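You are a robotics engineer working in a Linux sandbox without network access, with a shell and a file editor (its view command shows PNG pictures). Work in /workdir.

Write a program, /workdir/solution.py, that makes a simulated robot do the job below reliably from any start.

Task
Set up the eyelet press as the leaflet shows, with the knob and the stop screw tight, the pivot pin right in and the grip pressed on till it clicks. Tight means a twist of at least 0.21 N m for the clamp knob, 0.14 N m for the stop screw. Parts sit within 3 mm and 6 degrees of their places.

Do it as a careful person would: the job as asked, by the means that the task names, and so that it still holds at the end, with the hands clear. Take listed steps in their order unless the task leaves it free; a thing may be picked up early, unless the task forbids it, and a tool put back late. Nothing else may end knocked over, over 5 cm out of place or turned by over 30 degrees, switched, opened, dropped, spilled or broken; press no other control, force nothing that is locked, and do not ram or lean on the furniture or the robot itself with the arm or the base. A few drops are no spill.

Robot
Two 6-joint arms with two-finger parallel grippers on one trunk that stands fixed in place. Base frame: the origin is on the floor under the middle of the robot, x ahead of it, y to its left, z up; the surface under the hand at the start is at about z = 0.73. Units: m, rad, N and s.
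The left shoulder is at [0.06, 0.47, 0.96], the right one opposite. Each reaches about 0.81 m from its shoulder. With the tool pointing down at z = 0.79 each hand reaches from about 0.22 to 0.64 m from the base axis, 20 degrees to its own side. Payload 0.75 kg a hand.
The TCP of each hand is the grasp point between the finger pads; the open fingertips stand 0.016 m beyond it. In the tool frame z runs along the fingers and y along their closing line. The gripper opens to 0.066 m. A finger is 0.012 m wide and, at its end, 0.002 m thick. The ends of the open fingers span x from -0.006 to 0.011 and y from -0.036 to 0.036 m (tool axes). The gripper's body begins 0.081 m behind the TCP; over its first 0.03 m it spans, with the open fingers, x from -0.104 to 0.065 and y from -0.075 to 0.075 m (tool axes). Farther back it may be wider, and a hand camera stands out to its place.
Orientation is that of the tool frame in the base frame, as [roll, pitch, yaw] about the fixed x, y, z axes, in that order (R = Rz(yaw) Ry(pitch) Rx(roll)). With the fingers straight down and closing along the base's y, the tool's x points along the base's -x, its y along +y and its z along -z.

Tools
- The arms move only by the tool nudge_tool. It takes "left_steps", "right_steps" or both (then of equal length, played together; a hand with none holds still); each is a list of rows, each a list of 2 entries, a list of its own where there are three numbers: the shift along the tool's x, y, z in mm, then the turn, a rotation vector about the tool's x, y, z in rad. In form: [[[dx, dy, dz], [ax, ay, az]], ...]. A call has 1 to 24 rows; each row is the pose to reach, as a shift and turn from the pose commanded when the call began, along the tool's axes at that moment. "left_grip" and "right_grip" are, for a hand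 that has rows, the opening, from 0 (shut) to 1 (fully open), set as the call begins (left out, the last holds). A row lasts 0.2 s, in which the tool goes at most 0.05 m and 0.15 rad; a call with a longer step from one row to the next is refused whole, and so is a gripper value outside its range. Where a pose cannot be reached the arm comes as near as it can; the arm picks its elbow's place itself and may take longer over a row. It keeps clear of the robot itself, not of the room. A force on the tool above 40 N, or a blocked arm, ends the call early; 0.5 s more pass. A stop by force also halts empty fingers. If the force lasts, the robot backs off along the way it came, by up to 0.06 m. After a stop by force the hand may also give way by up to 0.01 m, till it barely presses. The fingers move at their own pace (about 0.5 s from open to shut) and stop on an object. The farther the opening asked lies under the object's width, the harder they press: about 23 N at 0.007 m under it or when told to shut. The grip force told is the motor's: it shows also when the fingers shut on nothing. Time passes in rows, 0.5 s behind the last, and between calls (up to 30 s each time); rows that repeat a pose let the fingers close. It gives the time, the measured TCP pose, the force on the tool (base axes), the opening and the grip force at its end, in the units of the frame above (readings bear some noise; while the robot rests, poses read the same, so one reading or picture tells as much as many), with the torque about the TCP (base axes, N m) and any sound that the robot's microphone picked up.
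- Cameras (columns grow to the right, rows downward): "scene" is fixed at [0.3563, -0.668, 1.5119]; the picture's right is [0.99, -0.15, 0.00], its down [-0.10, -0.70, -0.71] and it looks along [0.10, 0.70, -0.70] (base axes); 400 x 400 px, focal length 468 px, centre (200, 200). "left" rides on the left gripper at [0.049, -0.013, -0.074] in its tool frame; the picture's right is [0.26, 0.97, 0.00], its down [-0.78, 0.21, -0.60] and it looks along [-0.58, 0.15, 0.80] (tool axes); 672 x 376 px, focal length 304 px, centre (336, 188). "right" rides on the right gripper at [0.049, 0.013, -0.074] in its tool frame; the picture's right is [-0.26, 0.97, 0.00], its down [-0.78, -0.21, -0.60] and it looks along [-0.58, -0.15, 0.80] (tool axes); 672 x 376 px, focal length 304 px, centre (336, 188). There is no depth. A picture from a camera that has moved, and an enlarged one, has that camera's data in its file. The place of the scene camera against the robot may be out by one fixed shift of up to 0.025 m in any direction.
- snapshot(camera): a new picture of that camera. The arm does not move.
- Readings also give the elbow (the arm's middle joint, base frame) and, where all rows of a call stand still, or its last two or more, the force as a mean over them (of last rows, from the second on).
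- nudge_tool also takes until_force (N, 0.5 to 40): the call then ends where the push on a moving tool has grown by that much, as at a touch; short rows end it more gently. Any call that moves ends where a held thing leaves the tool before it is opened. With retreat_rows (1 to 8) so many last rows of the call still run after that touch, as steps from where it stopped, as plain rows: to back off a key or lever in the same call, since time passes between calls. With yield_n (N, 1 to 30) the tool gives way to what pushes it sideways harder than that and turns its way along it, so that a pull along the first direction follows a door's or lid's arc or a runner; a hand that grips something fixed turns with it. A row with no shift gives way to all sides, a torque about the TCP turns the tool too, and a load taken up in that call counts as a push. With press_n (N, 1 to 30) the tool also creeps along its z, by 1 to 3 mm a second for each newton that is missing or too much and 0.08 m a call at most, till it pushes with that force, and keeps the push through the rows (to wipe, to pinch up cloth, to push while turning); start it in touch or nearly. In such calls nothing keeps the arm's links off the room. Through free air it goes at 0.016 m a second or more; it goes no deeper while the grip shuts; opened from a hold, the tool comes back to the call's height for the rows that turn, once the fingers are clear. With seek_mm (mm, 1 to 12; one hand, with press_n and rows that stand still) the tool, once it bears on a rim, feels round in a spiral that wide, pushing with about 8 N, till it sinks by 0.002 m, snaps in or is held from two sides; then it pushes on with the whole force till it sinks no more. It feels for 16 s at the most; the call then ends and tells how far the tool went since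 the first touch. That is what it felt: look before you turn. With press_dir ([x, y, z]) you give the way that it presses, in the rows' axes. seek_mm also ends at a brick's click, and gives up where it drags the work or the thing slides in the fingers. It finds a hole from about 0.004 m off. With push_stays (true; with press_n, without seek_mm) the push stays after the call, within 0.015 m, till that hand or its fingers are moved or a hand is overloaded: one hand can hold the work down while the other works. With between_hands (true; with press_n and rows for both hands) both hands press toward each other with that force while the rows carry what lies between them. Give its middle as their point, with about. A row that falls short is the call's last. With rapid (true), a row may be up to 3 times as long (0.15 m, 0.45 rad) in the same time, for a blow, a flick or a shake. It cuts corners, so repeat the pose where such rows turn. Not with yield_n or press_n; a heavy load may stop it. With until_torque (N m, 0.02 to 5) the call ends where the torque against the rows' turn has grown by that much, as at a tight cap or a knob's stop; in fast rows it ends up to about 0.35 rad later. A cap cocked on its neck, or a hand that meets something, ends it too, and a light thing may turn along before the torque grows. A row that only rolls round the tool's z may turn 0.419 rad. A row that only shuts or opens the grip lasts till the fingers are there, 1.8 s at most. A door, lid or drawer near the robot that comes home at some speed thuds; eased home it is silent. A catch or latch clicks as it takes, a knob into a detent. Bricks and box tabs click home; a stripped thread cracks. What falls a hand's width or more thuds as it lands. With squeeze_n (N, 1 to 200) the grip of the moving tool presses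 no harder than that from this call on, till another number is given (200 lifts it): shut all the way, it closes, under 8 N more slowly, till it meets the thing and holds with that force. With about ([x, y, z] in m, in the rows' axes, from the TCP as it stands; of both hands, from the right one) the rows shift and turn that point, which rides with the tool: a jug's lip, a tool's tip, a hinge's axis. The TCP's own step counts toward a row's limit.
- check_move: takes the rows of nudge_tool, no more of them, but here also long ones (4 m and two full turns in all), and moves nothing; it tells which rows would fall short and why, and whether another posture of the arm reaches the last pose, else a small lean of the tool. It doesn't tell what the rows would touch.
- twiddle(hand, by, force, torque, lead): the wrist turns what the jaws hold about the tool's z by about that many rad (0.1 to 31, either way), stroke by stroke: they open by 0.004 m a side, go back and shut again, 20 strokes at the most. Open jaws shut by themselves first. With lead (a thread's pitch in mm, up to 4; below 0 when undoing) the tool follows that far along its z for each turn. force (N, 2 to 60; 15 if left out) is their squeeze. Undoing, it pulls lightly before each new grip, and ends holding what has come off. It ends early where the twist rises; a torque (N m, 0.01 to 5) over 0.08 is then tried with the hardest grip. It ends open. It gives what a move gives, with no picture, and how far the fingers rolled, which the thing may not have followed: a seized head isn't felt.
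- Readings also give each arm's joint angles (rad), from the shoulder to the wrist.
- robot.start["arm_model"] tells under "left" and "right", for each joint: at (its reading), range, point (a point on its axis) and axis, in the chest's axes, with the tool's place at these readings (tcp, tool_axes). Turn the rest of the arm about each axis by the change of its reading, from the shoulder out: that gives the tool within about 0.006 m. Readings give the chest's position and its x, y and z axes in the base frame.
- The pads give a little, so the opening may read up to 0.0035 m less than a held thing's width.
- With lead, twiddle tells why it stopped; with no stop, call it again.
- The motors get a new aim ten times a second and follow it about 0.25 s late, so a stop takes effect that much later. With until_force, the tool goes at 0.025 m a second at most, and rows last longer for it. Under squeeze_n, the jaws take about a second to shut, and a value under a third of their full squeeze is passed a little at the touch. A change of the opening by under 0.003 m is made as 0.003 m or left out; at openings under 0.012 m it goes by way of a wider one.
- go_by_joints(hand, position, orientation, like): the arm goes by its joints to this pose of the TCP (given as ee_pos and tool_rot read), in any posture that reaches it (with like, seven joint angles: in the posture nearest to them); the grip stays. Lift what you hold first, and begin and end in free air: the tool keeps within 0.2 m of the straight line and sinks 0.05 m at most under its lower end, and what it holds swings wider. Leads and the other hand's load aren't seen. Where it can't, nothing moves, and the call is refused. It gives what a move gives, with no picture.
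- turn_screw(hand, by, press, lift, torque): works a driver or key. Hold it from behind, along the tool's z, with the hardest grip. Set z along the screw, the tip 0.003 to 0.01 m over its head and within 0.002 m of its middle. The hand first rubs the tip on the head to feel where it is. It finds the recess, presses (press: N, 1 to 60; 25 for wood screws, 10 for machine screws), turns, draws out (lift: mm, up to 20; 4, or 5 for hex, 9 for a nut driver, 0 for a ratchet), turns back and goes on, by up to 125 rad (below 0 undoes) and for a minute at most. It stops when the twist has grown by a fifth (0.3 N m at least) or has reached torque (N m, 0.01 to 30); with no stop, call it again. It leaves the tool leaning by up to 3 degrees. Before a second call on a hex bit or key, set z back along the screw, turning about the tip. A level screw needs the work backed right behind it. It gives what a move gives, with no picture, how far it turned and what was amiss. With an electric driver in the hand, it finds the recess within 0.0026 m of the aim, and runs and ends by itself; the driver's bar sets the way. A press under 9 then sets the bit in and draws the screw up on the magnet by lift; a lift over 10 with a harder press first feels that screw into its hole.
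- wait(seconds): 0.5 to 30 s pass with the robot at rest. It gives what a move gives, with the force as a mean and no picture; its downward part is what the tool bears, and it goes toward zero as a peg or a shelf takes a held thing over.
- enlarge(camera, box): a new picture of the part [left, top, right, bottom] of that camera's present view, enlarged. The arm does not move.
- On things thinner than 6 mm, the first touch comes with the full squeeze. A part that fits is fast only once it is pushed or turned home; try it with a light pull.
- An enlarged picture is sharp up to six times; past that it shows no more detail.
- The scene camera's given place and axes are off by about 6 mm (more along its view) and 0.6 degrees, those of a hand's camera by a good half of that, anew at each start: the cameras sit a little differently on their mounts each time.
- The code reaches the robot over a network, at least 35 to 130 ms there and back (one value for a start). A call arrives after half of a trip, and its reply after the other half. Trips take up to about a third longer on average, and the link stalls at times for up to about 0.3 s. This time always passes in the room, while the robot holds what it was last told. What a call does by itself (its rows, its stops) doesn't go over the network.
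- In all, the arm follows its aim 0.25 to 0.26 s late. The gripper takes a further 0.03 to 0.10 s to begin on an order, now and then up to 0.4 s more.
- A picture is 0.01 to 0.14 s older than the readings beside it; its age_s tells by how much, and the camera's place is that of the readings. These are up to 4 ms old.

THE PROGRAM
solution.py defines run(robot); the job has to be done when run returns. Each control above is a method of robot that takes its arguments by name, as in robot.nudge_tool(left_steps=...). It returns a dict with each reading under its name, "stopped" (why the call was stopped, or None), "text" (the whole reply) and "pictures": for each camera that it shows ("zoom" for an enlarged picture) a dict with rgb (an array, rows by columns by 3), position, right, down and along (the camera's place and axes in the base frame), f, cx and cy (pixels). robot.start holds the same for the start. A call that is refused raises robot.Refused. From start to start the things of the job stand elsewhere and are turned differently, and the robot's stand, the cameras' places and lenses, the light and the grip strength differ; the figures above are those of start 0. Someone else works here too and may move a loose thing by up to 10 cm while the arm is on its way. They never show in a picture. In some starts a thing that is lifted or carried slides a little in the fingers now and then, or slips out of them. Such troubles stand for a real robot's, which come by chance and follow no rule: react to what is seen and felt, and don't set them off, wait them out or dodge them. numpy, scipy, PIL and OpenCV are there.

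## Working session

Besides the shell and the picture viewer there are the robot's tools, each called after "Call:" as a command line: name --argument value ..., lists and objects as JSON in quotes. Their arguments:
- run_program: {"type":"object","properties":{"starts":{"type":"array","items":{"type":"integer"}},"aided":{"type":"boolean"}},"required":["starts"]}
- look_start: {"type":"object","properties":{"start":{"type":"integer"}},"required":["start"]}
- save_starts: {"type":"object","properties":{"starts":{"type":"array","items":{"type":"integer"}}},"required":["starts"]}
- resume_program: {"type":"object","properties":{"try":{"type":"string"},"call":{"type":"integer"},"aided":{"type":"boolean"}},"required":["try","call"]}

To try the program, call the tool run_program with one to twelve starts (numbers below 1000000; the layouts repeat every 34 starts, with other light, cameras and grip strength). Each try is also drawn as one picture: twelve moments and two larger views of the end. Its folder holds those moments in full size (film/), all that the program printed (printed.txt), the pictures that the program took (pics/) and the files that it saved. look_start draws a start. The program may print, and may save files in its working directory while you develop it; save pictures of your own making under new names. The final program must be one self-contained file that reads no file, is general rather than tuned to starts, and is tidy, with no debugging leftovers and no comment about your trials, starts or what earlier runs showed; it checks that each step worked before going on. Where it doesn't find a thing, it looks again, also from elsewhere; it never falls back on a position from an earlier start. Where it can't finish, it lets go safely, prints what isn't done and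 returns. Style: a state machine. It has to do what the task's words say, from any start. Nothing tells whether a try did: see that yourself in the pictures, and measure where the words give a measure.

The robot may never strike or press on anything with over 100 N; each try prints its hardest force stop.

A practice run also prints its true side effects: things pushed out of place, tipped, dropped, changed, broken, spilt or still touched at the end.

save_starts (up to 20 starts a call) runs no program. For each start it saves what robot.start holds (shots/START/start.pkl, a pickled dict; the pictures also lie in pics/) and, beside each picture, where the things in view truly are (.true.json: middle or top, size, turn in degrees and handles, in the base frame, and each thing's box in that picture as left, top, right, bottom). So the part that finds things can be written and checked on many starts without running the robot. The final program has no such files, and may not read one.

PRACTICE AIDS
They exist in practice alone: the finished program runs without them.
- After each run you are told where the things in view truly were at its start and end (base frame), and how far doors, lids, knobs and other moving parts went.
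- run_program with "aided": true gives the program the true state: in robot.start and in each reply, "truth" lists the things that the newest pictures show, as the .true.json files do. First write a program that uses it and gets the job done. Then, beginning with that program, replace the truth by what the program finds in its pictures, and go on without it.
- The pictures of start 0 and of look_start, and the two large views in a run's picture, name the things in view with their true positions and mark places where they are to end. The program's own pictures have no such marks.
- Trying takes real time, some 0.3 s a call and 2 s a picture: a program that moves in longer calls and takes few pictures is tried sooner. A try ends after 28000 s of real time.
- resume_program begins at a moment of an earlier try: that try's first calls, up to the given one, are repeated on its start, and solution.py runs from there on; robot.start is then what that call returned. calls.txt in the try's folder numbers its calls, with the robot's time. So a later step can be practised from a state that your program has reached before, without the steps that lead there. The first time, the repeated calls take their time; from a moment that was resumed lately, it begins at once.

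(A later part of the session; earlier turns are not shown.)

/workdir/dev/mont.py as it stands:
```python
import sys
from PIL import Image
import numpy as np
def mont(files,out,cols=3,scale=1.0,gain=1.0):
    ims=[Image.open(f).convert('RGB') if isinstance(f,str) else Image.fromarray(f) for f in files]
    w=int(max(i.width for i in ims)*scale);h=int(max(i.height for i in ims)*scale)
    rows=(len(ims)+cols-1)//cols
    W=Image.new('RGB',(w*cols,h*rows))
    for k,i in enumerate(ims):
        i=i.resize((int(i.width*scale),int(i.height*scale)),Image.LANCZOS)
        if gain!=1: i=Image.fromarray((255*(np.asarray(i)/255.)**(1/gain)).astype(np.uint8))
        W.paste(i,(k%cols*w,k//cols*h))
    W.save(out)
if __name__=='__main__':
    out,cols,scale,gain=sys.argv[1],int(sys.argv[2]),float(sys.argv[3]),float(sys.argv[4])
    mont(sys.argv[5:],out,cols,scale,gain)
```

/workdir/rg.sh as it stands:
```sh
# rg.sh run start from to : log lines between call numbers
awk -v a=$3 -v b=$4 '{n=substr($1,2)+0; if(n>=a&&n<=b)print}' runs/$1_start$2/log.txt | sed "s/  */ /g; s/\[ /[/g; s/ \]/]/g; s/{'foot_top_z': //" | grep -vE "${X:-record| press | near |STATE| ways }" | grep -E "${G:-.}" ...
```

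```bash
cd /workdir && cat src/k_work.py
```

```text
# ------------------------------------------------------------------ handling

LIFT = EZ * 0.035
# The lever stays in its place only once the pin is in, so the two hands fit them together.
MATES = {"lever": "pin", "pin": "lever"}
# The least twist that counts as tight, the threads' pitch, and how far above its seat a thread catches.
TWISTS, PITCH, THREAD = {"knob": 0.21, "screw": 0.14}, 0.001, 0.0061
# The tilts in which a part may be put down on the bench.
LAID = {"shoe": (0,), "die": (0, 62), "knob": (90, 180), "screw": (90, 180), "spring": (0, 90), "ram": (86,), "lever": (90,),
        "pin": (85, 180), "grip": (90,)}


class Handler(Cell):
    """Takes parts up and puts them down."""

    def __init__(self, robot):
        super().__init__(robot)
        self.placed, self.trodden, self.last_seen, self.booked = set(), np.zeros((0, 2)), {}, {}
        self.brush, self.pickups = collections.Counter(), {}

    def holder(self, name):
        return next((hand for hand, (held, _) in self.held.items() if held == name), None)

    def frame(self, name):
        """The press's pose as it is implied by what a part goes into."""
        host, press = SEATS[name].host, self.calibration.press
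        if host not in self.placed:
            return press
        return matched(host, self.things[host], press @ SEATS[host].T) @ inv(SEATS[host].T)

    def ground(self):
        """The edges of the stretch of bench on which things have been seen to stand."""
        corners = [apply(T, np.vstack(SHAPES[n].pieces)[::3])[:, :2] for n, T in self.things.items() if n in RESTS]
        corners += [self.trodden, apply(self.calibration.press, [(-0.2, -0.12, 0), (-0.2, 0.25, 0), (0.05, 0, 0)])[:, :2]]
        hull = ConvexHull(np.vstack(corners))
        self.trodden = hull.points[hull.vertices]
        return hull.equations

    def stations(self, name, count, goal, drop):
        """Places where a part may be put down: at so many clear spots for each hand, and as many for both."""
        edges, shape = self.ground(), SHAPES[name]
        taken = self.obstacles([name])
        if name != "shoe" and "shoe" not in self.placed:
            taken.append((SHAPES["shoe"], shifted(SEATS["shoe"].before(self.calibration.press, 0.08), -EZ * 0.014)))

        def room(P):
            inside = -(P[:, :2] @ edges[:, :2].T + edges[:, 2]).max(1)
            return np.min([s.distance(apply(inv(T), P)) for s, T in taken] + [3 * inside + 0.06], axis=0)

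        cells = np.array([(x, y, BENCH_Z + 0.005) for x in np.arange(0.28, 0.62, 0.01) for y in np.arange(-0.4, 0.45, 0.01)])
        tight = np.maximum(0.07 + shape.radius - room(cells), 0) ** 2 * 40 + np.maximum(0.33 - cells[:, 0], 0)
        tight += 2 * np.maximum(-0.15 - apply(inv(self.calibration.press), cells)[:, 0], 0)
        reach = [np.abs(np.linalg.norm((cells - SHOULDER[hand])[:, :2], axis=1) - 0.42) for hand in HANDS]
        turns = [rot(EZ * yaw * DEG) @ rot(EY * tilt * DEG) for tilt in LAID[name] + (100,) * (name == "die" and count > 1)
                 for yaw in range(0, 360, 30 if tilt % 180 or name == "shoe" else 360)]
        places = []
        for far in (reach + [np.maximum(*reach)]) * count:
            spot = cells[(tight + far).argmin()]
            tight += 10 * (np.linalg.norm(cells - spot, axis=1) < 0.055)
            for R in turns:
                if room(apply(laid(name, R, spot), shape.P[::len(shape.P) // 60])).min() > 0.008:
                    places.append(Place(shifted(laid(name, R, spot), EZ * drop), [LIFT], goal=goal))
                    for roll in (-1, 1) * (name == "lever" and not goal):
                        places.append(Place(laid(name, R @ rot(EZ * roll * 90 * DEG), spot), [LIFT]))
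                        tipped = shifted(laid(name, R @ rot(EZ * roll * 52 * DEG), spot), EZ * 0.005)
                        places.append(Place(tipped, [LIFT], slant=0.8, settles=places[-1]))
        return places

    def spaces(self, name, *without):
        """The free space of each hand that is at liberty to handle a part."""
        rival = self.steadying and self.body(self.steadying)
        return {hand: Space(hand, self.obstacles((name,) + without), OPEN, None, rival, self.brush[name])
                for hand in HANDS if self.held.get(hand, [name])[0] == name}

    def way_back(self, name):
        """The shift that takes a part out of its seat, or None if it is not in there."""
        seat, frame = SEATS[name], self.frame(name)
        way, d = frame[:3, :3] @ seat.way, gap(matched(name, self.things[name], frame @ seat.T), frame @ seat.T)[0]
        return way * (d @ way - seat.entry) if -0.004 < d @ way < seat.rim and norm(np.cross(d, way)) < 0.004 else None

    def resting_place(self, name):
        """Where a part lies. It leaves its seat the way it came, and near the press it is lifted no higher than need be."""
        T = self.things[name]
        if self.way_back(name) is not None:
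            return Place(T, [self.way_back(name)], slant=0.75, turn=-12 * DEG * (name in TWISTS and T[2, 2] > 0.995))
        cramped = SHAPES["press"].distance(apply(inv(self.calibration.press), [middle(name, T)]))[0] < 0.03
        lift = EZ * 0.05 if name == "ram" else EZ * (0.022 if name == "knob" else 0.013) if cramped else LIFT
        return Place(T, [lift], slant=0.75, rolls=np.array([0, -8, 8, -15, 15] if name == "lever" else [0]) * DEG)

    def plan(self, name, aside=False, without=(), drop=0.0):
        """Stances that bring a part to its seat, or only out of the way; more places on the bench are tried as need be."""
        frame, seat = self.frame(name), SEATS[name]
        hand = self.holder(name)
        held = hand and (hand, Hold(squared(name, self.held[hand][1]), self.arms[hand].width + 0.001, planned=False))
        spaces = self.spaces(name, *without)
        out, chain = frame[:3, :3] @ seat.way * (seat.release - seat.entry), []
        for count in (0, 1, 4):
            places = [] if held else [self.resting_place(name)]
            places += self.stations(name, count, aside, drop)
            if not aside:
                places.append(Place(seat.offered(frame, seat.release), [out] + [out + EZ * 0.02] * (name == "shoe"), seat.hands,
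                                    slant=2, seated=True, rival=self.booked.get(MATES.get(name)), turn=8 * DEG * (name == "screw")))
            if any(place.goal for place in places):
                cost, chain = cheapest_chain(name, places, spaces, held)
                if cost < (18, 36)[count > 0] - 8 * bool(held):
                    break
        if chain and name in MATES and not aside:
            last = chain[-1]
            self.booked[name] = body_balls(last.hand, last.q, last.opening)
        return chain

    def plan_past_others(self, name):
        """A part and its stances: this one, or first a loose one that lies on it, in its way in or in the hands' way."""
        seat, frame = SEATS[name], self.frame(name)
        loose = [other for other in SEATS if other in self.things and other != name and other not in self.placed]
        swept = [(seat.before(frame, d), 0.004) for d in np.linspace(0, seat.entry, 4)]
        if name in self.things:
            swept += [(shifted(self.things[name], EZ * rise), 0.0015) for rise in (0.005, 0.015)]

        def clearance(other):
            P = apply(self.things[other], SHAPES[other].P[::9])
            return min(SHAPES[name].distance(apply(inv(T), P)).min() - margin for T, margin in swept)

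        loose.sort(key=clearance)
        for other in itertools.takewhile(lambda other: clearance(other) < 0, loose):
            if chain := self.plan(other, aside=True):
                return other, chain
        own = self.plan(name)
        if not own or max(stance.cost for stance in own) > 12:
            near = [other for other in loose if clearance(other) < 0.09]
            for other in near:
                easier = self.plan(name, without=[other] if own else near)
                if easier and (not own or max(stance.cost for stance in easier) < 8) and (chain := self.plan(other, aside=True)):
                    return other, chain
        return name, own

    def make_room(self, name):
        """Lets the fingers brush what is near a part; a part that lies close to the assumed backdrop shows that it is farther off."""
        self.brush[name] = min(self.brush[name] + 0.0015, 0.006)
        zone = self.things["backdrop"]
        if name in self.things and SHAPES["backdrop"].distance(apply(inv(zone), [middle(name, self.things[name])]))[0] < 0.05:
            self.things["backdrop"] = zone @ pose(None, (0.025, 0, -0.012))

    def aimed(self, name, stance):
        """The tool's pose for a stance, by the latest sight of the part, which has to agree with the plan."""
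        T = matched(name, spun(self.things[name], stance.roll), stance.T @ stance.hold.G) @ inv(stance.hold.G)
        if norm(gap(T, stance.T)[0]) > 0.006 or norm(gap(T, stance.T)[1]) > 10 * DEG:
            raise Trouble("the " + name + " lies otherwise than was thought")
        return T

    def forget(self, name):
        self.last_seen[name] = self.things.pop(name)
        self.certainty.pop(name, None)

    def refresh(self, hand, name):
        """Looks closely at a resting part. If it is gone it is forgotten, and so is a board that has gone with it."""
        if self.sharpen(hand, name):
            return
        for board in [board for board in BOARDS if board in self.things]:
            under = [(SHAPES[board], self.things[board])]
            load = [part for part in SEATS if part in self.things and floor_under(middle(part, self.things[part]), under) > BENCH_Z]
            if name in load and not self.sharpen(hand, board):
                for thing in set(load + [board]) - {name}:
                    self.forget(thing)
        self.forget(name)
        raise Trouble("the " + name + " is not where it was")

    def view_afresh(self, hand, name):
        if name == "lever" or not self.in_sight(hand, name):
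            self.visit(hand, middle(name, self.things[name]), 0.17 + SHAPES[name].radius, without=[name])
        self.refresh(hand, name)

    def seize(self, name, stance):
        """Comes to a part in two stages, looking at each, and grips it; gives the tool's pose."""
        hand, arm, T = stance.hand, self.arms[stance.hand], stance.T
        self.park(OTHER[hand])
        self.withdraw(hand)
        arm.opening = OPEN
        if name == "lever":
            self.view_afresh(hand, name)
            self.aimed(name, stance)
        self.travel(hand, inverse(hand, shifted(T, stance.back * 0.06)))
        self.way_out[hand] = (T, stance.back * 0.06, stance.opening)
        for distance in (0.024, 0):
            if self.in_sight(hand, name):
                self.refresh(hand, name)
            T = self.aimed(name, stance)
            arm.opening = stance.opening
            arm.line(shifted(T, stance.back * (distance + 0.002)))
        arm.settle(T, PINCH, (0.0015, 0.0015, 0.001))
        note("at part", (inv(T) @ arm.tool())[:3, 3] / MM)
        before = inv(arm.tool()) @ spun(self.things[name], stance.roll)
        arm.grip(0)
        note("gripped", name, arm.width / MM, arm.reply[hand + "_finger_force"])
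        if abs(arm.width - stance.hold.width) > 0.005:
            raise Trouble("the fingers missed the " + name)
        self.held[hand] = (name, shifted(before, EY * (middle(name, stance.hold.G) - middle(name, before))[1]))
        self.pickups[name] = Stance(hand, stance.hold, T, Place(self.things.pop(name), stance.place.exits))
        self.pickups[name].opening, self.pickups[name].back = stance.opening, stance.back
        del self.way_out[hand]
        return T

    def take(self, name, stance):
        """Lifts a part, turning it first if it stands in a thread; if it has to be taken again, another hold will be preferred."""
        stance.hold.cost += 1.5
        T = turned(self.seize(name, stance), -EZ * stance.place.turn, stance.place.P[:3, 3])
        if stance.place.turn:
            self.arms[stance.hand].line(T, free=False)
        self.way_out[stance.hand] = (T, stance.place.exits[0], stance.opening)
        self.withdraw(stance.hand)
        self.check_held(stance.hand)

    def check_grip(self, hand):
        """Makes sure, by an arm's last readings, that neither hand has lost its part."""
        for holder, (name, _) in self.held.items():
            if self.arms[hand].reply[holder + "_grip_width"] < EMPTY:
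                raise Trouble("the " + name + " has slipped out")

    def check_held(self, hand, view=None):
        """Makes sure that a part is still in the fingers, and measures how it sits there."""
        self.check_grip(hand)
        if not self.inspect(hand, view):
            raise Trouble("the " + self.held[hand][0] + " is not made out in the fingers")

    def let_go(self, stance):
        """Opens the fingers and draws the hand away."""
        arm = self.arms[stance.hand]
        self.park(OTHER[stance.hand])
        name, G = self.held.pop(stance.hand)
        self.things[name] = arm.tool() @ G
        self.certainty.pop(name, None)
        self.way_out[stance.hand] = (arm.tool(), stance.back * 0.06, stance.opening)
        self.withdraw(stance.hand)

    def carried(self, hand, P, like):
        """The tool's pose, near like, that gives the held part the pose P."""
        name, G = self.held[hand]
        return matched(name, P, like @ G) @ inv(G)

    def put(self, stance):
        """Lays the held part on the bench."""
        hand, arm, P = stance.hand, self.arms[stance.hand], stance.T @ stance.hold.G
        name = self.held[hand][0]
        self.park(OTHER[hand])
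        self.travel(hand, inverse(hand, shifted(stance.T, stance.place.exits[-1])))
        self.check_grip(hand)
        self.inspect(hand)
        T = self.carried(hand, P, stance.T)
        self.way_out[hand] = (T, LIFT, stance.opening)
        arm.line(shifted(T, EZ * 0.004))
        arm.line(shifted(T, -EZ * 0.0005), pace=0.003, free=False)
        self.let_go(stance)
        self.things[name] = matched(name, stance.place.settles.P, self.things[name])
        self.view_afresh(hand, name)
```

```bash
cd /workdir && grep -n "STATE inserting lever" runs/054_start136/log.txt | head; grep -A22 "TROUBLE 'grip'" runs/054_start136/log.txt | head -24 | cut -c1-170; cat dev/hooks.py | head -120
```

```text
522:[682] STATE inserting lever
667:[801] STATE inserting lever
828:[936] STATE inserting lever
1015:[1106] STATE inserting lever
[1370] TROUBLE 'grip' Traceback (most recent call last):
  File "solution.py", line 2773, in run
    state = state()
  File "solution.py", line 3101, in checking
    try: return Job.checking(self)
                ~~~~~~~~~~~~^^^^^^
  File "solution.py", line 2929, in checking
    if not self.measure(name, self.hand, 0.0022 if locked else math.inf):
           ~~~~~~~~~~~~^^^^^^^^^^^^^^^^^^^^^^^^^^^^^^^^^^^^^^^^^^^^^^^^^
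  File "solution.py", line 2656, in measure
    if framed and self.fit_seated(eye, name, views, 0.54, within):
                  ~~~~~~~~~~~~~~~^^^^^^^^^^^^^^^^^^^^^^^^^^^^^^^^
  File "solution.py", line 2623, in fit_seated
    distances = (0, 0.003, 0.006, 0.009, self.shortfall(name))
                                         ~~~~~~~~~~~~~~^^^^^^
  File "solution.py", line 2610, in shortfall
    return (SEATS[name].T[:3, 3] - apply(inv(self.frame(name)), self.things[name][:3, 3])) @ SEATS[name].way
                                                                ~~~~~~~~~~~^^^^^^
KeyError: 'grip'

[1370] STATE recovering grip
[1371] STATE choosing grip
[1371] STATE checking lever
--

# ---- dev hooks
import os,time,pickle,traceback
np.set_printoptions(precision=2,suppress=True,linewidth=170)
class DEV: calls=0;t0=time.time();n=0;log=open('log.txt','w',buffering=1);truth={};simt=0;rt=0
def note(*a):
    print('[%d]'%DEV.calls,*[('%.3g'%v if abs(v)<100 else '%.1f'%v) if isinstance(v,(float,np.floating)) else v for v in a],file=DEV.log)
def show(tag,view,items=(),others=(),on=True):
    if not on: return
    im=(255*(view.rgb/255.)**(1/1.5)).astype(np.uint8)
    cols=[(255,255,0),(0,255,0),(255,0,255),(0,255,255),(255,0,0),(255,255,255)]
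    for k,(shape,T) in enumerate(items):
        for u,v in np.rint(view.project(apply(T,shape.P[view.samples(shape,T,others,3000)]))[0]).astype(int): im[v,u]=cols[k%6]
    os.makedirs('dbg',exist_ok=True);DEV.n+=1;cv2.imwrite('dbg/%04d_%03d_%s.jpg'%(DEV.calls,DEV.n,tag),im[...,::-1],[1,92])
class Spy:
    def __init__(s,r): s.__dict__['r']=r
    def __getattr__(s,k):
        a=getattr(s.r,k)
        if k in('start','Refused'): return a
        def f(**kw):
            DEV.calls+=1;t=time.time();r=a(**kw);DEV.rt+=time.time()-t
            for t in r.get('truth') or []:
                o=DEV.truth.get(t['name']);c=getattr(DEV,'cell',None);n=NT.get(t['name'])
                if o and c and n and c.calibration.press is not None and not c.holder(n) and not o.get('held') and (norm(np.subtract(o['centre'],t['centre']))>.0015 or abs(o['tilt']-t['tilt'])>2):
                    note('MOVED',n,'by',np.subtract(t['centre'],o['centre'])@c.calibration.press[:3,:3]/MM,'tilt',o['tilt'],t['tilt'],'since',o['at'])
                DEV.truth[t['name']]=dict(t,at=DEV.calls,held=bool(c and n and c.holder(n)))
            if r.get('stopped'): note('STOPPED',k,r['stopped'])
            if k not in('snapshot','enlarge'):
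                ex=[l for l in r['text'].split('\n') if not l.startswith(('time_s','left_','right_','chest','left joints','right joints','stops so far','stopped in'))]
                if ex: note('TEXT',ex)
            return r
        return f
def dump(cell,tag,extra=None):
    r=cell.robot;cell.robot=None
    for a in cell.arms.values(): a.robot=None
    d=dict(cell={k:v for k,v in vars(cell).items() if k not in('arms','calibration','robot','stances','stance','pickups','booked')},cal=vars(cell.calibration),arms={h:{k:v for k,v in vars(a).items() if k not in('robot','calibration','reply','held','arms')} for h,a in cell.arms.items()},extra=extra if not isinstance(extra,Stance) else dict(vars(extra),hold=vars(extra.hold)),calls=DEV.calls,start=r.start)
    pickle.dump(d,open('state_%s.pkl'%tag,'wb'));note('DUMP',tag,'real',round(time.time()-DEV.t0),'robot',round(DEV.rt))
    cell.robot=r
    for a in cell.arms.values(): a.robot=r
def restore(robot,cls,path):
    d=pickle.load(open(path,'rb'));robot.r.start=d['start'];cell=cls(robot)
    vars(cell).update(d['cell']);vars(cell.calibration).update(d['cal'])
    for h in HANDS: vars(cell.arms[h]).update(d['arms'][h],held=cell.held)
    DEV.calls=d['calls'];return cell,d['extra']
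TN={'die':'eyelet die','knob':'clamp knob','screw':'stop screw','spring':'return spring','ram':'press ram','pin':'pivot pin','grip':'lever grip','lever':'press lever','shoe':'die shoe','rack':'tooling rack','rest':'lever rest'}
NT={v:k for k,v in TN.items()}
def start_no(): return int(os.getcwd().split('start')[1].split('_')[0])
def tr(c,n):
    t=DEV.truth.get(TN[n])
    if t: note('TRUE',n,apply(inv(c.calibration.press),t['centre'])/MM,'yaw',t['yaw'],'tilt',t['tilt'],'')
def ft(c,h,tag=''):
    r=c.arms[h].reply;R=c.calibration.press[:3,:3];a=c.arms[h]
    note('FT',tag,h,'F',np.array(r[h+'_ft_force'])@R,'M',np.array(r[h+'_torque'])@R,'pinch',apply(inv(c.calibration.press)@a.tool(),PINCH)/MM,'dq',np.round((a.q-a.aim)/MM),'w',a.width/MM)
def where(c,h):
    n,G=c.held[h];X=inv(c.calibration.press)@c.arms[h].tool()@G
    note('HELD',n,'at',X[:3,3]/MM,'z',X[:3,2]/DEG,'x',X[:3,0]/DEG if n in('shoe','lever') else '')
DEV.moves=[]
def _follow(s,path,pace=0.035,free=True,push=(0,0,0),_f=Arm.follow,**o):
    q0,c0,lag,n0=s.q,s.command,s.lag.copy(),DEV.calls
    r=_f(s,path,pace,free,push,**o)
    DEV.moves.append(dict(n0=n0,n=DEV.calls,hand=s.hand,free=free,pace=pace,push=push,q0=q0,c0=c0,q=s.q,c=s.command,aim=s.aim,way=s.way,lag=lag,held=s.held.get(s.hand),stopped=r,raw=s.reply[s.hand+'_joint angles'],F=s.reply[s.hand+'_ft_force'],M=s.reply[s.hand+'_torque'],t=s.reply['time_s']))
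    return r
Arm.follow=_follow
def setup(robot,run,call):
    robot=Spy(robot);now=robot.start
    c,_=restore(robot,Job,'/workdir/runs/%s/state_end.pkl'%run);DEV.cell=c;DEV.calls=call
    M=[m for m in pickle.load(open('/workdir/runs/%s/moves.pkl'%run,'rb')) if m['n']<=call]
    c.held.clear();c.way_out={};c.steadying=None
    for h,a in c.arms.items():
        a.read(now);m=[m for m in M if m['hand']==h][-1]
        a.command,a.aim,a.way,a.lag=m['c'],m['aim'],m['way'],m['lag']
        if m['held']: c.held[h]=m['held']
        a.opening=a.told=0 if m['held'] else OPEN
    return c
```

```bash
cd /workdir && cat dev/t10.py; W=150 bash rg.sh 054 136 660 770
```

```text
def verdict(c):
    B=inv(c.calibration.press);out=[]
    for n in SEATS:
        t=DEV.truth.get(TN[n])
        if t: out.append('%s %s'%(n,np.round((apply(B,t['centre'])-middle(n,SEATS[n].T))/MM).astype(int)))
    note('VERDICT',*out)
class DevJob(Job):
    def fetching(self):
        if not hasattr(self,'dumped'): self.dumped=1;dump(self,'sur',DEV.truth)
        return Job.fetching(self)
    def checking(self):
        n=self.part
        try: return Job.checking(self)
        finally: tr(self,n)
def run(robot):
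    robot=Spy(robot);c=DEV.cell=DevJob(robot)
    try: c.run()
    except Exception: note(traceback.format_exc());print('CRASH')
    verdict(c);note('END t',c.arms['left'].reply['time_s'],dict(c.troubles));dump(c,'end',DEV.truth);pickle.dump(DEV.moves,open('moves.pkl','wb'))
[666] at part [-0.31 -0.2 -0.45]
[667] MOVED pin by [1.71 -1.45 1.] tilt 81 81 since 666
[667] gripped pin 16.6 24
[669] inspect pin 0.684 274 [0.42 0.04 0.22] [0. -0.13 0.] 16.6
[669] PLAN lever r c3.4+2.3 t7 | r c3.6+2.3 t90
[679] at part [-0.31 -0.62 0.74]
[680] MOVED lever by [3.39 1.23 1.] tilt 90 90 since 679
[680] gripped lever 11.9 24.3
[682] inspect lever 0.506 216 [-1.04 -0.21 7.3] [0. -6.32 -1.26] 11.9
[682] PLAN lever r c2.4+0.0 t90
[688] inspect lever 0.72 212 [0.03 -0.07 0.43] [0.04 0.39 -0.25] 11.9
[690] inspect lever 0.732 167 [-0.04 -0.04 0.15] [0.01 -0.1 -0.08] 11.9
[690] drift [-0.25 0.07 -0.14] off [-1.52 0.14 0.84]
[695] gauge 0.367 229 [0.1 0.22 -2.78] [0.36 0.36 0.36 0.35 0.33 0.34 0.37 0.33 0.32 0.28 0.29 0.31 0.28 0.3 0.28]
[695] drift [-0.25 0.07 -0.14] off [-1.56 0.15 0.85]
[699] step 19.5 0 24.7 [1.9 0.27 1.58]
[701] inspect lever 0.711 170 [-0.32 -0.07 0.58] [-0.02 -1.11 -0.1] 11.9
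[701] drift [-0.59 0.32 -0.22] off [1.27 0.45 2.66]
[703] gauge 0.365 220 [-0.06 1.11 -2.94] [0.36 0.36 0.37 0.35 0.34 0.34 0.36 0.35 0.33 0.3 0.29 0.29 0.27 0.26 0.28]
[703] drift [-0.59 0.32 -0.22] off [1.24 0.45 2.67]
[707] step 19.5 0 23.2 [-0.14 0.08 0.45]
[709] inspect lever 0.728 165 [-0.24 -0.12 0.59] [0. -0.67 -0.16] 11.9
[709] drift [-0.18 0.02 -0.03] off [-2.37 0.12 0.73]
[711] gauge 0.333 228 [-0.04 1.46 -2.7] [0.35 0.33 0.35 0.35 0.34 0.34 0.33 0.32 0.31 0.3 0.29 0.29 0.29 0.3 0.31]
[711] drift [-0.18 0.02 -0.03] off [-2.39 0.13 0.74]
[715] step 19.5 0 22.8 [-0.28 0.3 1.75]
[717] inspect lever 0.71 167 [0.1 -0.03 0.16] [-0.01 0.53 0.17] 11.9
[717] drift [-0.57 0.43 -0.15] off [0.39 0.62 3.66]
[719] gauge 0.347 221 [-0.54 1.27 -2.23] [0.34 0.34 0.34 0.34 0.32 0.33 0.35 0.33 0.32 0.3 0.3 0.3 0.3 0.3 0.28]
[719] drift [-0.57 0.43 -0.15] off [0.37 0.62 3.67]
[722] step 19.5 0 23.1 [0.68 -0.01 -0.07]
[724] inspect lever 0.741 165 [-0.49 0.08 -0.14] [-0.01 -1.87 -0.33] 11.9
[724] drift [-0.31 0.15 -0.04] off [-1.45 0.06 0.37]
[726] gauge 0.344 225 [0.17 0.6 -4.45] [0.35 0.36 0.36 0.35 0.33 0.34 0.33 0.33 0.31 0.32 0.31 0.31 0.28 0.27 0.29]
[726] drift [-0.31 0.15 -0.04] off [-1.46 0.06 0.38]
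[729] step 19.5 0 23.7 [0.5 0.12 0.73]
[731] inspect lever 0.703 169 [0.25 0.07 -0.35] [-0.04 0.83 0.45] 11.9
[731] drift [-0.59 0.39 -0.27] off [0.73 0.33 1.93]
[733] gauge 0.345 226 [0.02 2.38 -2.49] [0.36 0.35 0.35 0.34 0.33 0.35 0.35 0.32 0.31 0.31 0.3 0.28 0.27 0.26 0.26]
[733] drift [-0.59 0.39 -0.27] off [0.72 0.33 1.94]
[735] step 19.5 0 23.3 [0.67 -0.01 -0.04]
[737] inspect lever 0.74 172 [-0.57 -0.05 0.3] [-0. -1.99 -0.37] 11.9
[737] drift [-0.37 0.2 -0.04] off [-1.84 -0.01 -0.09]
[739] gauge 0.337 224 [-0.33 0.45 -1.61] [0.32 0.33 0.34 0.33 0.32 0.34 0.33 0.34 0.3 0.3 0.31 0.31 0.28 0.26 0.28]
[739] drift [-0.37 0.2 -0.04] off [-1.86 -0.01 -0.08]
[743] step 19.5 0 22.7 [0.7 -0.04 -0.26]
[745] inspect lever 0.72 170 [-0.21 -0.12 0.64] [-0.02 -0.36 0.05] 11.9
[745] drift [-0.63 0.45 -0.04] off [-0.45 0.05 0.28]
[747] gauge 0.349 227 [-0.5 1.19 -2.31] [0.37 0.36 0.36 0.36 0.34 0.34 0.35 0.33 0.31 0.32 0.31 0.28 0.27 0.3 0.29]
[747] drift [-0.63 0.45 -0.04] off [-0.46 0.05 0.29]
[748] step 19.5 0 22.9 [-0.61 -0.15 -0.88]
[750] inspect lever 0.708 168 [-0.25 -0.13 0.54] [-0.01 -0.55 -0.04] 11.9
[750] drift [0.2 -0.38 0.12] off [-1.32 -0.08 -0.48]
[752] gauge 0.354 229 [-0.25 1.62 -2.09] [0.35 0.34 0.35 0.34 0.34 0.34 0.35 0.32 0.32 0.32 0.28 0.31 0.3 0.27 0.29]
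[752] drift [0.2 -0.38 0.12] off [-1.33 -0.08 -0.47]
[756] step 19.5 0 22.2 [0.51 0.16 0.92]
[757] step 12.3 0 22.7 [4.76 0.08 0.46]
[758] step 12.3 3 22.7 [5.29 0.08 0.48]
[760] inspect lever 0.711 178 [-0.68 0.12 -0.33] [-0.15 -2.51 0.31] 11.9
[760] drift [-0.5 0.4 -0.19] off [1.51 0.36 2.12]
[762] gauge 0.334 226 [-0.97 1.75 -1.71] [0.33 0.34 0.32 0.32 0.32 0.33 0.33 0.32 0.31 0.3 0.28 0.3 0.3 0.28 0.28]
[762] drift [-0.5 0.4 -0.19] off [1.5 0.36 2.12]
[766] step 19.5 0 24.2 [1.08 -0.09 -0.51]
[767] TROUBLE the lever does not go in 
```

```bash
cd /workdir && ls runs/054_start136/dbg | awk -F_ '$1>=669 && $1<=703' | tr '\n' ' '; echo; X=zzz W=170 bash rg.sh 054 136 669 695
```

```text
0669_132_held_pin.jpg 0674_133_sharp_lever.jpg 0682_134_held_lever.jpg 0687_135_press.jpg 0688_136_held_lever.jpg 0690_137_held_lever.jpg 0690_138_near_press.jpg 0690_139_near_lever.jpg 0695_140_gauge.jpg 0695_141_near_press.jpg 0695_142_near_lever.jpg 0701_143_held_lever.jpg 0701_144_near_press.jpg 0701_145_near_lever.jpg 0703_146_gauge.jpg 0703_147_near_press.jpg 0703_148_near_lever.jpg 
[669] ways held pin [np.float64(0.68), np.float64(0.68)]
[669] inspect pin 0.684 274 [0.42 0.04 0.22] [0. -0.13 0.] 16.6
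[669] STATE choosing lever
[669] STATE fetching lever
[669] PLAN lever r c3.4+2.3 t7 | r c3.6+2.3 t90
[674] ways lever [np.float64(0.72), np.float64(0.77)]
[674] record lever 0.774 [386.82 38.44 736.95] [-0.54 0.84 0.] -0.222
[679] at part [-0.31 -0.62 0.74]
[680] MOVED lever by [3.39 1.23 1.] tilt 90 90 since 679
[680] gripped lever 11.9 24.3
[682] ways held lever [np.float64(0.51), np.float64(0.5)]
[682] inspect lever 0.506 216 [-1.04 -0.21 7.3] [0. -6.32 -1.26] 11.9
[682] STATE choosing lever
[682] STATE fetching lever
[682] PLAN lever r c2.4+0.0 t90
[682] STATE inserting lever
[687] press right 0.792 68 [-0.43 -0.21 -0.42]
[688] ways held lever [np.float64(0.72), np.float64(0.72)]
[688] inspect lever 0.72 212 [0.03 -0.07 0.43] [0.04 0.39 -0.25] 11.9
[690] ways held lever [np.float64(0.73), np.float64(0.73)]
[690] inspect lever 0.732 167 [-0.04 -0.04 0.15] [0.01 -0.1 -0.08] 11.9
[690] near right press 0.61 64 [-0.95 -0.21 -0.27] [0.7 1.47 0.2]
[690] near right lever 0.705 190 [-0.14 0.4 -0.05] [0.94 2.15 0.29]
[690] drift [-0.25 0.07 -0.14] off [-1.52 0.14 0.84]
[695] press left 0.689 703 [0.33 0.61 -0.28]
[695] gauge 0.367 229 [0.1 0.22 -2.78] [0.36 0.36 0.36 0.35 0.33 0.34 0.37 0.33 0.32 0.28 0.29 0.31 0.28 0.3 0.28]
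[695] near left press 0.782 359 [0.16 0.18 -0.1] [1.3 0.26 1.55]
[695] near left lever 0.294 327 [-1.64 0.27 -1.21] [2.03 0.43 2.45]
[695] drift [-0.25 0.07 -0.14] off [-1.56 0.15 0.85]
```

```bash
cd /workdir && D=runs/054_start136/dbg; rm -f pics/m1.png; python dev/mont.py pics/m1.png 2 1 1 $D/0674_133* $D/0682_134* $D/0690_137* $D/0695_140* 
```

```text
(no output)
```

View /workdir/pics/m1.png

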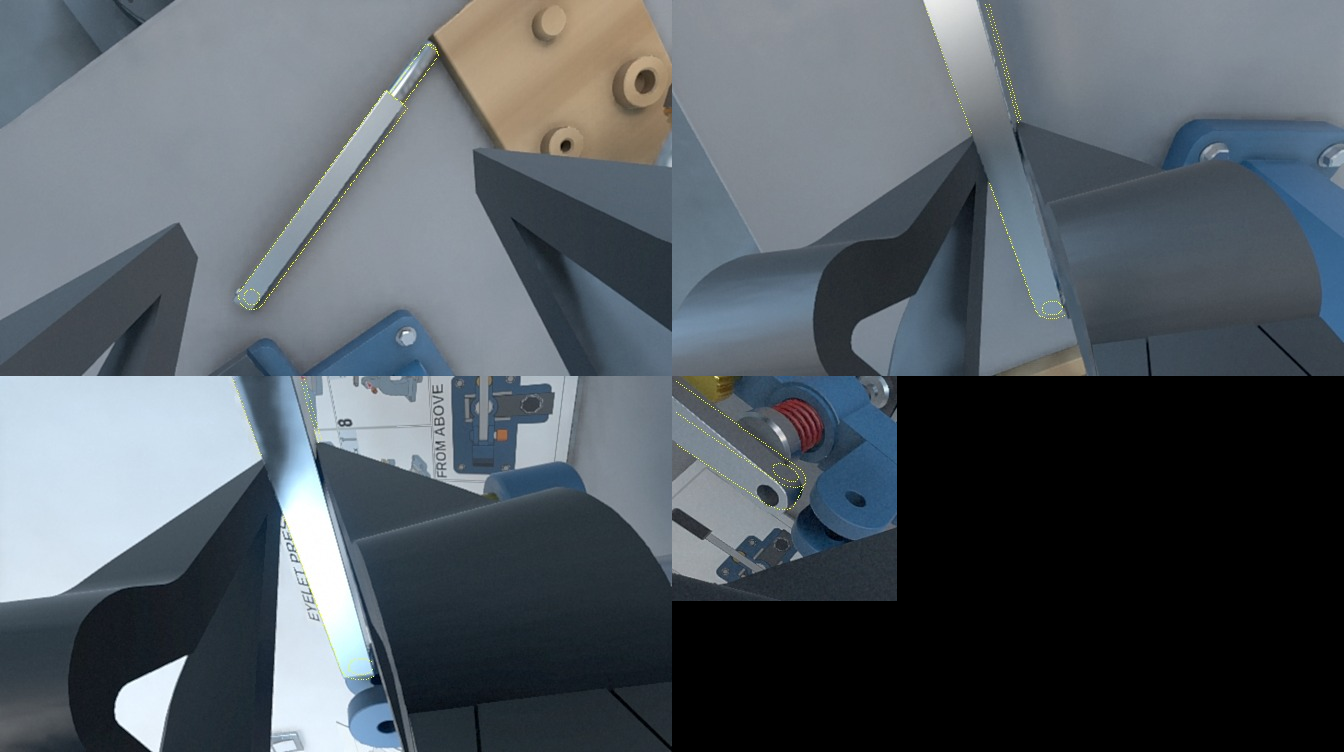

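```bash
cd /workdir && grep -n "lever" src/c_models.py src/h_find.py src/i_sight.py src/j_hold.py | cut -c1-220; grep -n "def " src/i_sight.py src/h_find.py | cut -c1-130
```

```text
src/c_models.py:163:def lever_shape():
src/c_models.py:226:          "lever": lever_shape(), "pin": pin_shape(), "grip": grip_shape(),
src/h_find.py:9:         "grip": [(90, (0,), 10), (0, (0,), 360)], "ram": [(86, (0,), 7.5), (180, (0,), 360)], "lever": [(90, (0, 90), 5)],
src/h_find.py:15:STOWED = {"ram": ("rack", pose(None, (-0.028, 0.0625, 0.012))), "lever": ("rest", pose(LEVEL, (-0.088, 0.04, 0.032))),
src/h_find.py:23:         "pin": ((-2, 1), (0.5, 3), (0.4, 3)), "grip": BLACK, "lever": STEEL}
src/i_sight.py:240:        for axis in T[:3, :3].T[::-1][:3 if name in ("shoe", "lever") + BOARDS else 1]:
src/i_sight.py:243:            if norm(turn) < (8 * DEG if abs(axis[2]) > 0.7 and name != "lever" else 2 * DEG):
src/i_sight.py:268:        if name in ("ram", "lever"):
src/i_sight.py:353:        """Whether a hand's camera has a thing in view; the lever has to show both its ends, or its length tells nothing."""
src/i_sight.py:355:        ends = middle(name, T) + np.outer((-1, 1), T[:3, 2]) * SHAPES[name].radius * (name == "lever")
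src/i_sight.py:379:        """Measures how a part sits in the fingers, but for the lever's slide and roll; tells whether it was made out there."""
src/i_sight.py:388:            if name == "lever":
src/i_sight.py:400:            rough, reach = view.crop(apply(tool, PINCH), 2 * shape.radius + 0.01, 2500), 40 if name == "lever" else 90
src/j_hold.py:16:        """The pose in which the part is carried so far before its place; the lever goes in nose down, clear of the ram."""
src/j_hold.py:26:         "lever": Seat("press", FORWARD, (0, 44, 164), (0, 1, -0.17), 29, 24, hands=["right"], dip=3),
src/j_hold.py:28:         "grip": Seat("lever", FORWARD, (0, -95.5, 164), EY, 38, 33.3, 18.5)}
src/j_hold.py:34:           "ram": [(105, 26, 0), (70, 13.9, 4)], "lever": [(78, 12.1, 0), (92, 12.1, 3), (82, 15.3, 1), (95, 15.3, 2)],
src/j_hold.py:37:END_ON = {"shoe": 0, "spring": 0, "die": 1, "lever": 20}
src/j_hold.py:38:DEPTHS = {"shoe": (13,), "lever": (7, 11.5, 13.5)}
src/j_hold.py:59:            if name == "lever":
src/j_hold.py:84:        return [T] + [spun(T, math.pi)] * (name == "lever")
src/i_sight.py:9:def nearer_hand(point):
src/i_sight.py:16:    def __init__(self, robot):
src/i_sight.py:22:    def obstacles(self, without=()):
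src/i_sight.py:30:    def held_points(self, hand):
src/i_sight.py:36:    def body(self, hand):
src/i_sight.py:39:    def space(self, hand):
src/i_sight.py:43:    def withdraw(self, hand):
src/i_sight.py:56:    def travel(self, hand, q, margin=0.025):
src/i_sight.py:69:    def waiting(self, hand):
src/i_sight.py:78:    def park(self, hand):
src/i_sight.py:82:    def look(self, hand, point=None, radius=0.05):
src/i_sight.py:97:    def screens(self, hand, without=()):
src/i_sight.py:104:    def vantage(self, hand, point, distance, side=EZ, firmness=3.0, without=(), room=0.035):
src/i_sight.py:123:    def visit(self, hand, *args, **options):
src/i_sight.py:133:    def measure_mount(self, hand, views):
src/i_sight.py:147:    def search_press(self, hand, view):
src/i_sight.py:161:    def sight_press(self, hand, views, rough=False):
src/i_sight.py:182:    def find_press(self, hand):
src/i_sight.py:200:    def calibrate(self, hand):
src/i_sight.py:215:    def roam(self, centre, spread_by):
src/i_sight.py:234:    def record(self, name, fit):
src/i_sight.py:255:    def credit(self, hand, name, fit, view):
src/i_sight.py:276:    def leads(self, hand, view, name):
src/i_sight.py:290:    def scan(self, hand, view, names):
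src/i_sight.py:312:    def confirm(self, name, fit, hints=()):
src/i_sight.py:338:    def survey(self, names, centre, spread_by, views=14):
src/i_sight.py:352:    def in_sight(self, hand, name):
src/i_sight.py:358:    def sharpen(self, hand, name):
src/i_sight.py:378:    def inspect(self, hand, view=None):
src/i_sight.py:385:        def refit(T, widths):
src/h_find.py:26:def tints(rgb, neutral):
src/h_find.py:32:def bench_colour(view):
src/h_find.py:41:def darker(view):
src/h_find.py:47:def blobs(mask, least, close=3):
src/h_find.py:54:def slid(view, shape, T, reach, others=(), blur=2.0, most=200):
src/h_find.py:61:def on_workplace(P):
src/h_find.py:66:def best_of(scored, n):
src/h_find.py:70:def lowest(name, T):
src/h_find.py:74:def middle(name, T):
src/h_find.py:78:def lookalikes(name, T):
src/h_find.py:83:def cocked(T):
src/h_find.py:89:def laid(name, R, spot):
src/h_find.py:95:def rest_turns(name, leaning):
src/h_find.py:101:def tinted(name, rgb, neutral):
src/h_find.py:106:def colour_share(name, T, view, neutral):
src/h_find.py:112:def merit(fit):
src/h_find.py:116:def standing(name, fit, T):
src/h_find.py:121:def looseness(name, T, shift, height, tilt):
src/h_find.py:128:def storey(point, others):
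src/h_find.py:134:def floor_under(point, others):
src/h_find.py:141:def varied(name, poses):
src/h_find.py:150:def recognise(name, view, point, reach, others, hints=()):
src/h_find.py:177:def oddities(view, known, press):
src/h_find.py:193:def leaflet_pose(views, press):
src/h_find.py:214:def loosened(info, shift, turn):
src/h_find.py:219:def fused(new, old):
```

```bash
cd /workdir && sed -n 160,176p src/c_models.py; sed -n 1,24p src/h_find.py; sed -n 66,176p src/h_find.py
```

```text
    return s.done()


def lever_shape():
    """Origin in the eye; z runs to the tang, y along the eye, x up."""
    s = Shape(0.8)
    h, w, shoulder, tang, end = V(7.64), V(6.05), V(138.18), V(4.72), V(172.9)
    s.prism([(shoulder, -h), (shoulder, h)] + arc(0, 0, h, 90, 270, 12), -w, w, ALONG_Y)
    profile = [(tang, shoulder), (tang, V(170.8)), (V(2.11), end)]
    s.lathe([(tang + 1, shoulder)] + profile + [(0, end)], n=24)
    s.rod(profile)
    eye = V(4.68)
    for side in (1, -1):
        s.hole(eye, w, pose(rot(EX * side * 90 * DEG)))
    return s.done()




# ----------------------------------------------------------- finding things

# How each thing may rest: the tilt of its z from the vertical, its turns about that z, and the step of heading to try.
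RESTS = {"rack": [(0, (0,), 5)], "rest": [(0, (0,), 5)], "spring": [(0, (0,), 45), (90, (0, 90, 180, 270), 15)],
         "screw": [(90, (0,), 12), (180, (0,), 360), (70, (0,), 15)], "shoe": [(0, (0,), 7.5)],
         "knob": [(90, (0, 22), 12), (180, (0, 15, 30), 360), (69, (0,), 15)], "pin": [(85, (0,), 12), (180, (0,), 360)],
         "grip": [(90, (0,), 10), (0, (0,), 360)], "ram": [(86, (0,), 7.5), (180, (0,), 360)], "lever": [(90, (0, 90), 5)],
         "die": [(0, (0,), 360), (157, (0,), 45), (90, (0,), 20), (62, (0,), 20), (28, (0,), 45)]}
SPINS = {"spring": (0, 90, 180, 270), "knob": (0, 15, 30)}
TOPS = {"rack": 0.012, "rest": 0.012, "shoe": 0.01, "press": 0.014}
HEAD = 0.12
LEVEL = np.array([[0, 0, 1.0], [0, -1, 0], [1, 0, 0]])
STOWED = {"ram": ("rack", pose(None, (-0.028, 0.0625, 0.012))), "lever": ("rest", pose(LEVEL, (-0.088, 0.04, 0.032))),
          "pin": ("rest", pose(rot(-EZ * 90 * DEG) @ LEVEL, (-0.06, -0.01, 0.025))),
          "grip": ("rest", pose(LEVEL, (0.013, -0.03, 0.029)))}
# The least and most brightness, redness and yellowness of each thing.
STEEL, BLACK = ((-0.9, 0.9), (-0.22, 0.25), (-0.22, 0.4)), ((-3, -0.1), (-0.25, 0.2), (-0.25, 0.25))
WOOD = ((-0.9, 0.7), (0.12, 0.5), (0.15, 0.6))
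TINTS = {"rack": WOOD, "rest": WOOD, "shoe": ((-3, 0.2),) + BLACK[1:], "die": STEEL, "knob": BLACK, "ram": STEEL,
         "screw": ((-2, 1), (0.05, 0.6), (0.55, 3)), "spring": ((-2, 0.6), (0.3, 3), (-0.4, 0.35)),
         "pin": ((-2, 1), (0.5, 3), (0.4, 3)), "grip": BLACK, "lever": STEEL}

def best_of(scored, n):
    return [item[1] for item in sorted(scored, key=lambda item: -item[0])[:n]]


def lowest(name, T):
    return apply(T, np.vstack(SHAPES[name].pieces))[:, 2].min()


def middle(name, T):
    return apply(T, SHAPES[name].middle)


def lookalikes(name, T):
    """A pose and those with nearly the same outline: coils and flutes may lie any way, and only its holes tell the shoe's ends apart."""
    return [turned(T, T[:3, 2] * a * DEG, middle(name, T)) for a in {"shoe": (0, 180), **SPINS}.get(name, (0,))]


def cocked(T):
    """The poses in which the die may have caught on the rim of the hole where it would sit at T."""
    ways = [rot(EZ * a * DEG) @ EX for a in range(0, 360, 30)]
    return [pose(rot(np.cross(EZ, way) * 33 * DEG), T[:3, 3] + EZ * 0.008 - way * 0.0013) for way in ways]


def laid(name, R, spot):
    """The pose of a thing that is turned by R and rests on the bench with its middle over a spot."""
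    T = pose(R, np.r_[spot[:2], 0] - R @ SHAPES[name].middle)
    return shifted(T, EZ * (BENCH_Z - lowest(name, T)))


def rest_turns(name, leaning):
    rests = RESTS[name] + [(tilt, SPINS.get(name, (0,)), 20) for tilt in (20, 45, 70) * leaning]
    return [rot(EZ * yaw * DEG) @ rot(EY * tilt * DEG) @ rot(EZ * spin * DEG)
            for tilt, spins, step in rests for spin in spins for yaw in np.arange(0, 360, step)]


def tinted(name, rgb, neutral):
    """Mask of the pixels that have a thing's colour."""
    return np.all([(t > low) & (t < high) for t, (low, high) in zip(tints(rgb, neutral), TINTS[name])], axis=0)


def colour_share(name, T, view, neutral):
    """The share of a thing's place in a picture that has its colour."""
    inside = view.cover([(SHAPES[name], T)]) & ~view.fingers()
    return float(tinted(name, view.rgb[inside], neutral).mean()) if inside.any() else 0.0


def merit(fit):
    return fit.support * min(1, fit.count / 120) ** 0.5


def standing(name, fit, T):
    """The merit of a fit, a little less if it has the shoe the other way round than was thought."""
    return merit(fit) - 0.035 * (name == "shoe" and fit.T[:3, 0] @ T[:3, 0] < 0)


def looseness(name, T, shift, height, tilt):
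    """What is known of a resting thing's pose; its heading is freer than its tilt, and coils and flutes may lie any way."""
    cover = np.linalg.inv(spread((shift, shift, height), (tilt, tilt, max(tilt, 0.12))))
    spin = np.r_[0, 0, 0, T[:3, 2]] * (0.6 if name in SPINS else 0)
    return np.linalg.inv(cover + np.outer(spin, spin))


def storey(point, others):
    """The height of the press's head if a point is just above that, or else the height of the bench."""
    near = any(shape is SHAPES["press"] and shape.distance(apply(inv(T), [point]))[0] < 0.03 for shape, T in others)
    return BENCH_Z + HEAD * (near and point[2] > BENCH_Z + HEAD - 0.01)


def floor_under(point, others):
    """The height of the bench, or of the flat top that lies on it, under a point."""
    tops = {SHAPES[name]: top for name, top in TOPS.items()}
    return BENCH_Z + max([0] + [tops[shape] + TOPS["press"] * (T[2, 3] > BENCH_Z + 0.009) for shape, T in others
                                if shape in tops and shape.distance(apply(inv(T), [[*point[:2], T[2, 3] + 0.005]]))[0] < 0.001])


def varied(name, poses):
    """The first three poses, and the next five that are turned unlike all before them."""
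    chosen, axis = poses[:3], 0 if name in ("shoe",) + BOARDS else 2
    for T in poses[3:]:
        if all(T[:3, axis] @ other[:3, axis] < math.cos(32 * DEG) for other in chosen):
            chosen.append(T)
    return chosen[:8]


def recognise(name, view, point, reach, others, hints=()):
    """The best fit of a thing that rests, any way up or as hinted, within reach (m) of the line of sight to a point."""
    level = storey(point, others)
    shape, spot = SHAPES[name], view.on_level(view.project(point)[0], level + 0.015)
    rough = view.crop(spot, shape.radius + reach + 0.01, np.clip(42 / shape.radius, 600, 2200))
    pixels = int(reach * rough.f / rough.project(spot)[1])
    guesses, fits = [], []
    for R in rest_turns(name, bool(level > BENCH_Z)):
        T = shifted(laid(name, R, spot), EZ * (level - BENCH_Z))
        score, shift, _ = rough.slide(shape, T, pixels, [o for o in others if o[0] not in map(SHAPES.get, TOPS)], 1.6, 100)
        centre = middle(name, T)
        aim = rough.project(centre)[0] + shift
        height = centre[2] + max(floor_under(rough.on_level(aim, centre[2] + 0.008), others) - level, 0)
        guesses.append((score, shifted(T, rough.on_level(aim, height) - centre)))
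    starts = best_of([slid(rough, shape, T, pixels, others, 1.6) for T in hints], 3) + varied(name, best_of(guesses, len(guesses)))
    for k, G in enumerate(starts):
        if k > 3 and merit(best_of(fits, 1)[0]) > 0.65:
            break
        for height, tilt, favour in ((0.0005, 0.006, 1.15), (0.006, 0.002 / shape.radius, 1))[:1 if name in BOARDS else 2]:
            prior = looseness(name, G, 0.012, height, tilt)
            T = fit_edges(shape, G, [rough], prior, others, (4, 3, 2, 1.2), most=200).T
            fit = fit_edges(shape, T, [view], prior, others, (3, 2), G, 400)
            fit = fit_edges(shape, fit.T, [view], looseness(name, G, 0.004, 0.002, 0.0006 / shape.radius), others, (1.6, 1.3), most=400)
            fits.append((merit(fit) * fit.count ** 0.1 * favour, fit))
    return best_of(fits, 1)[0]
```

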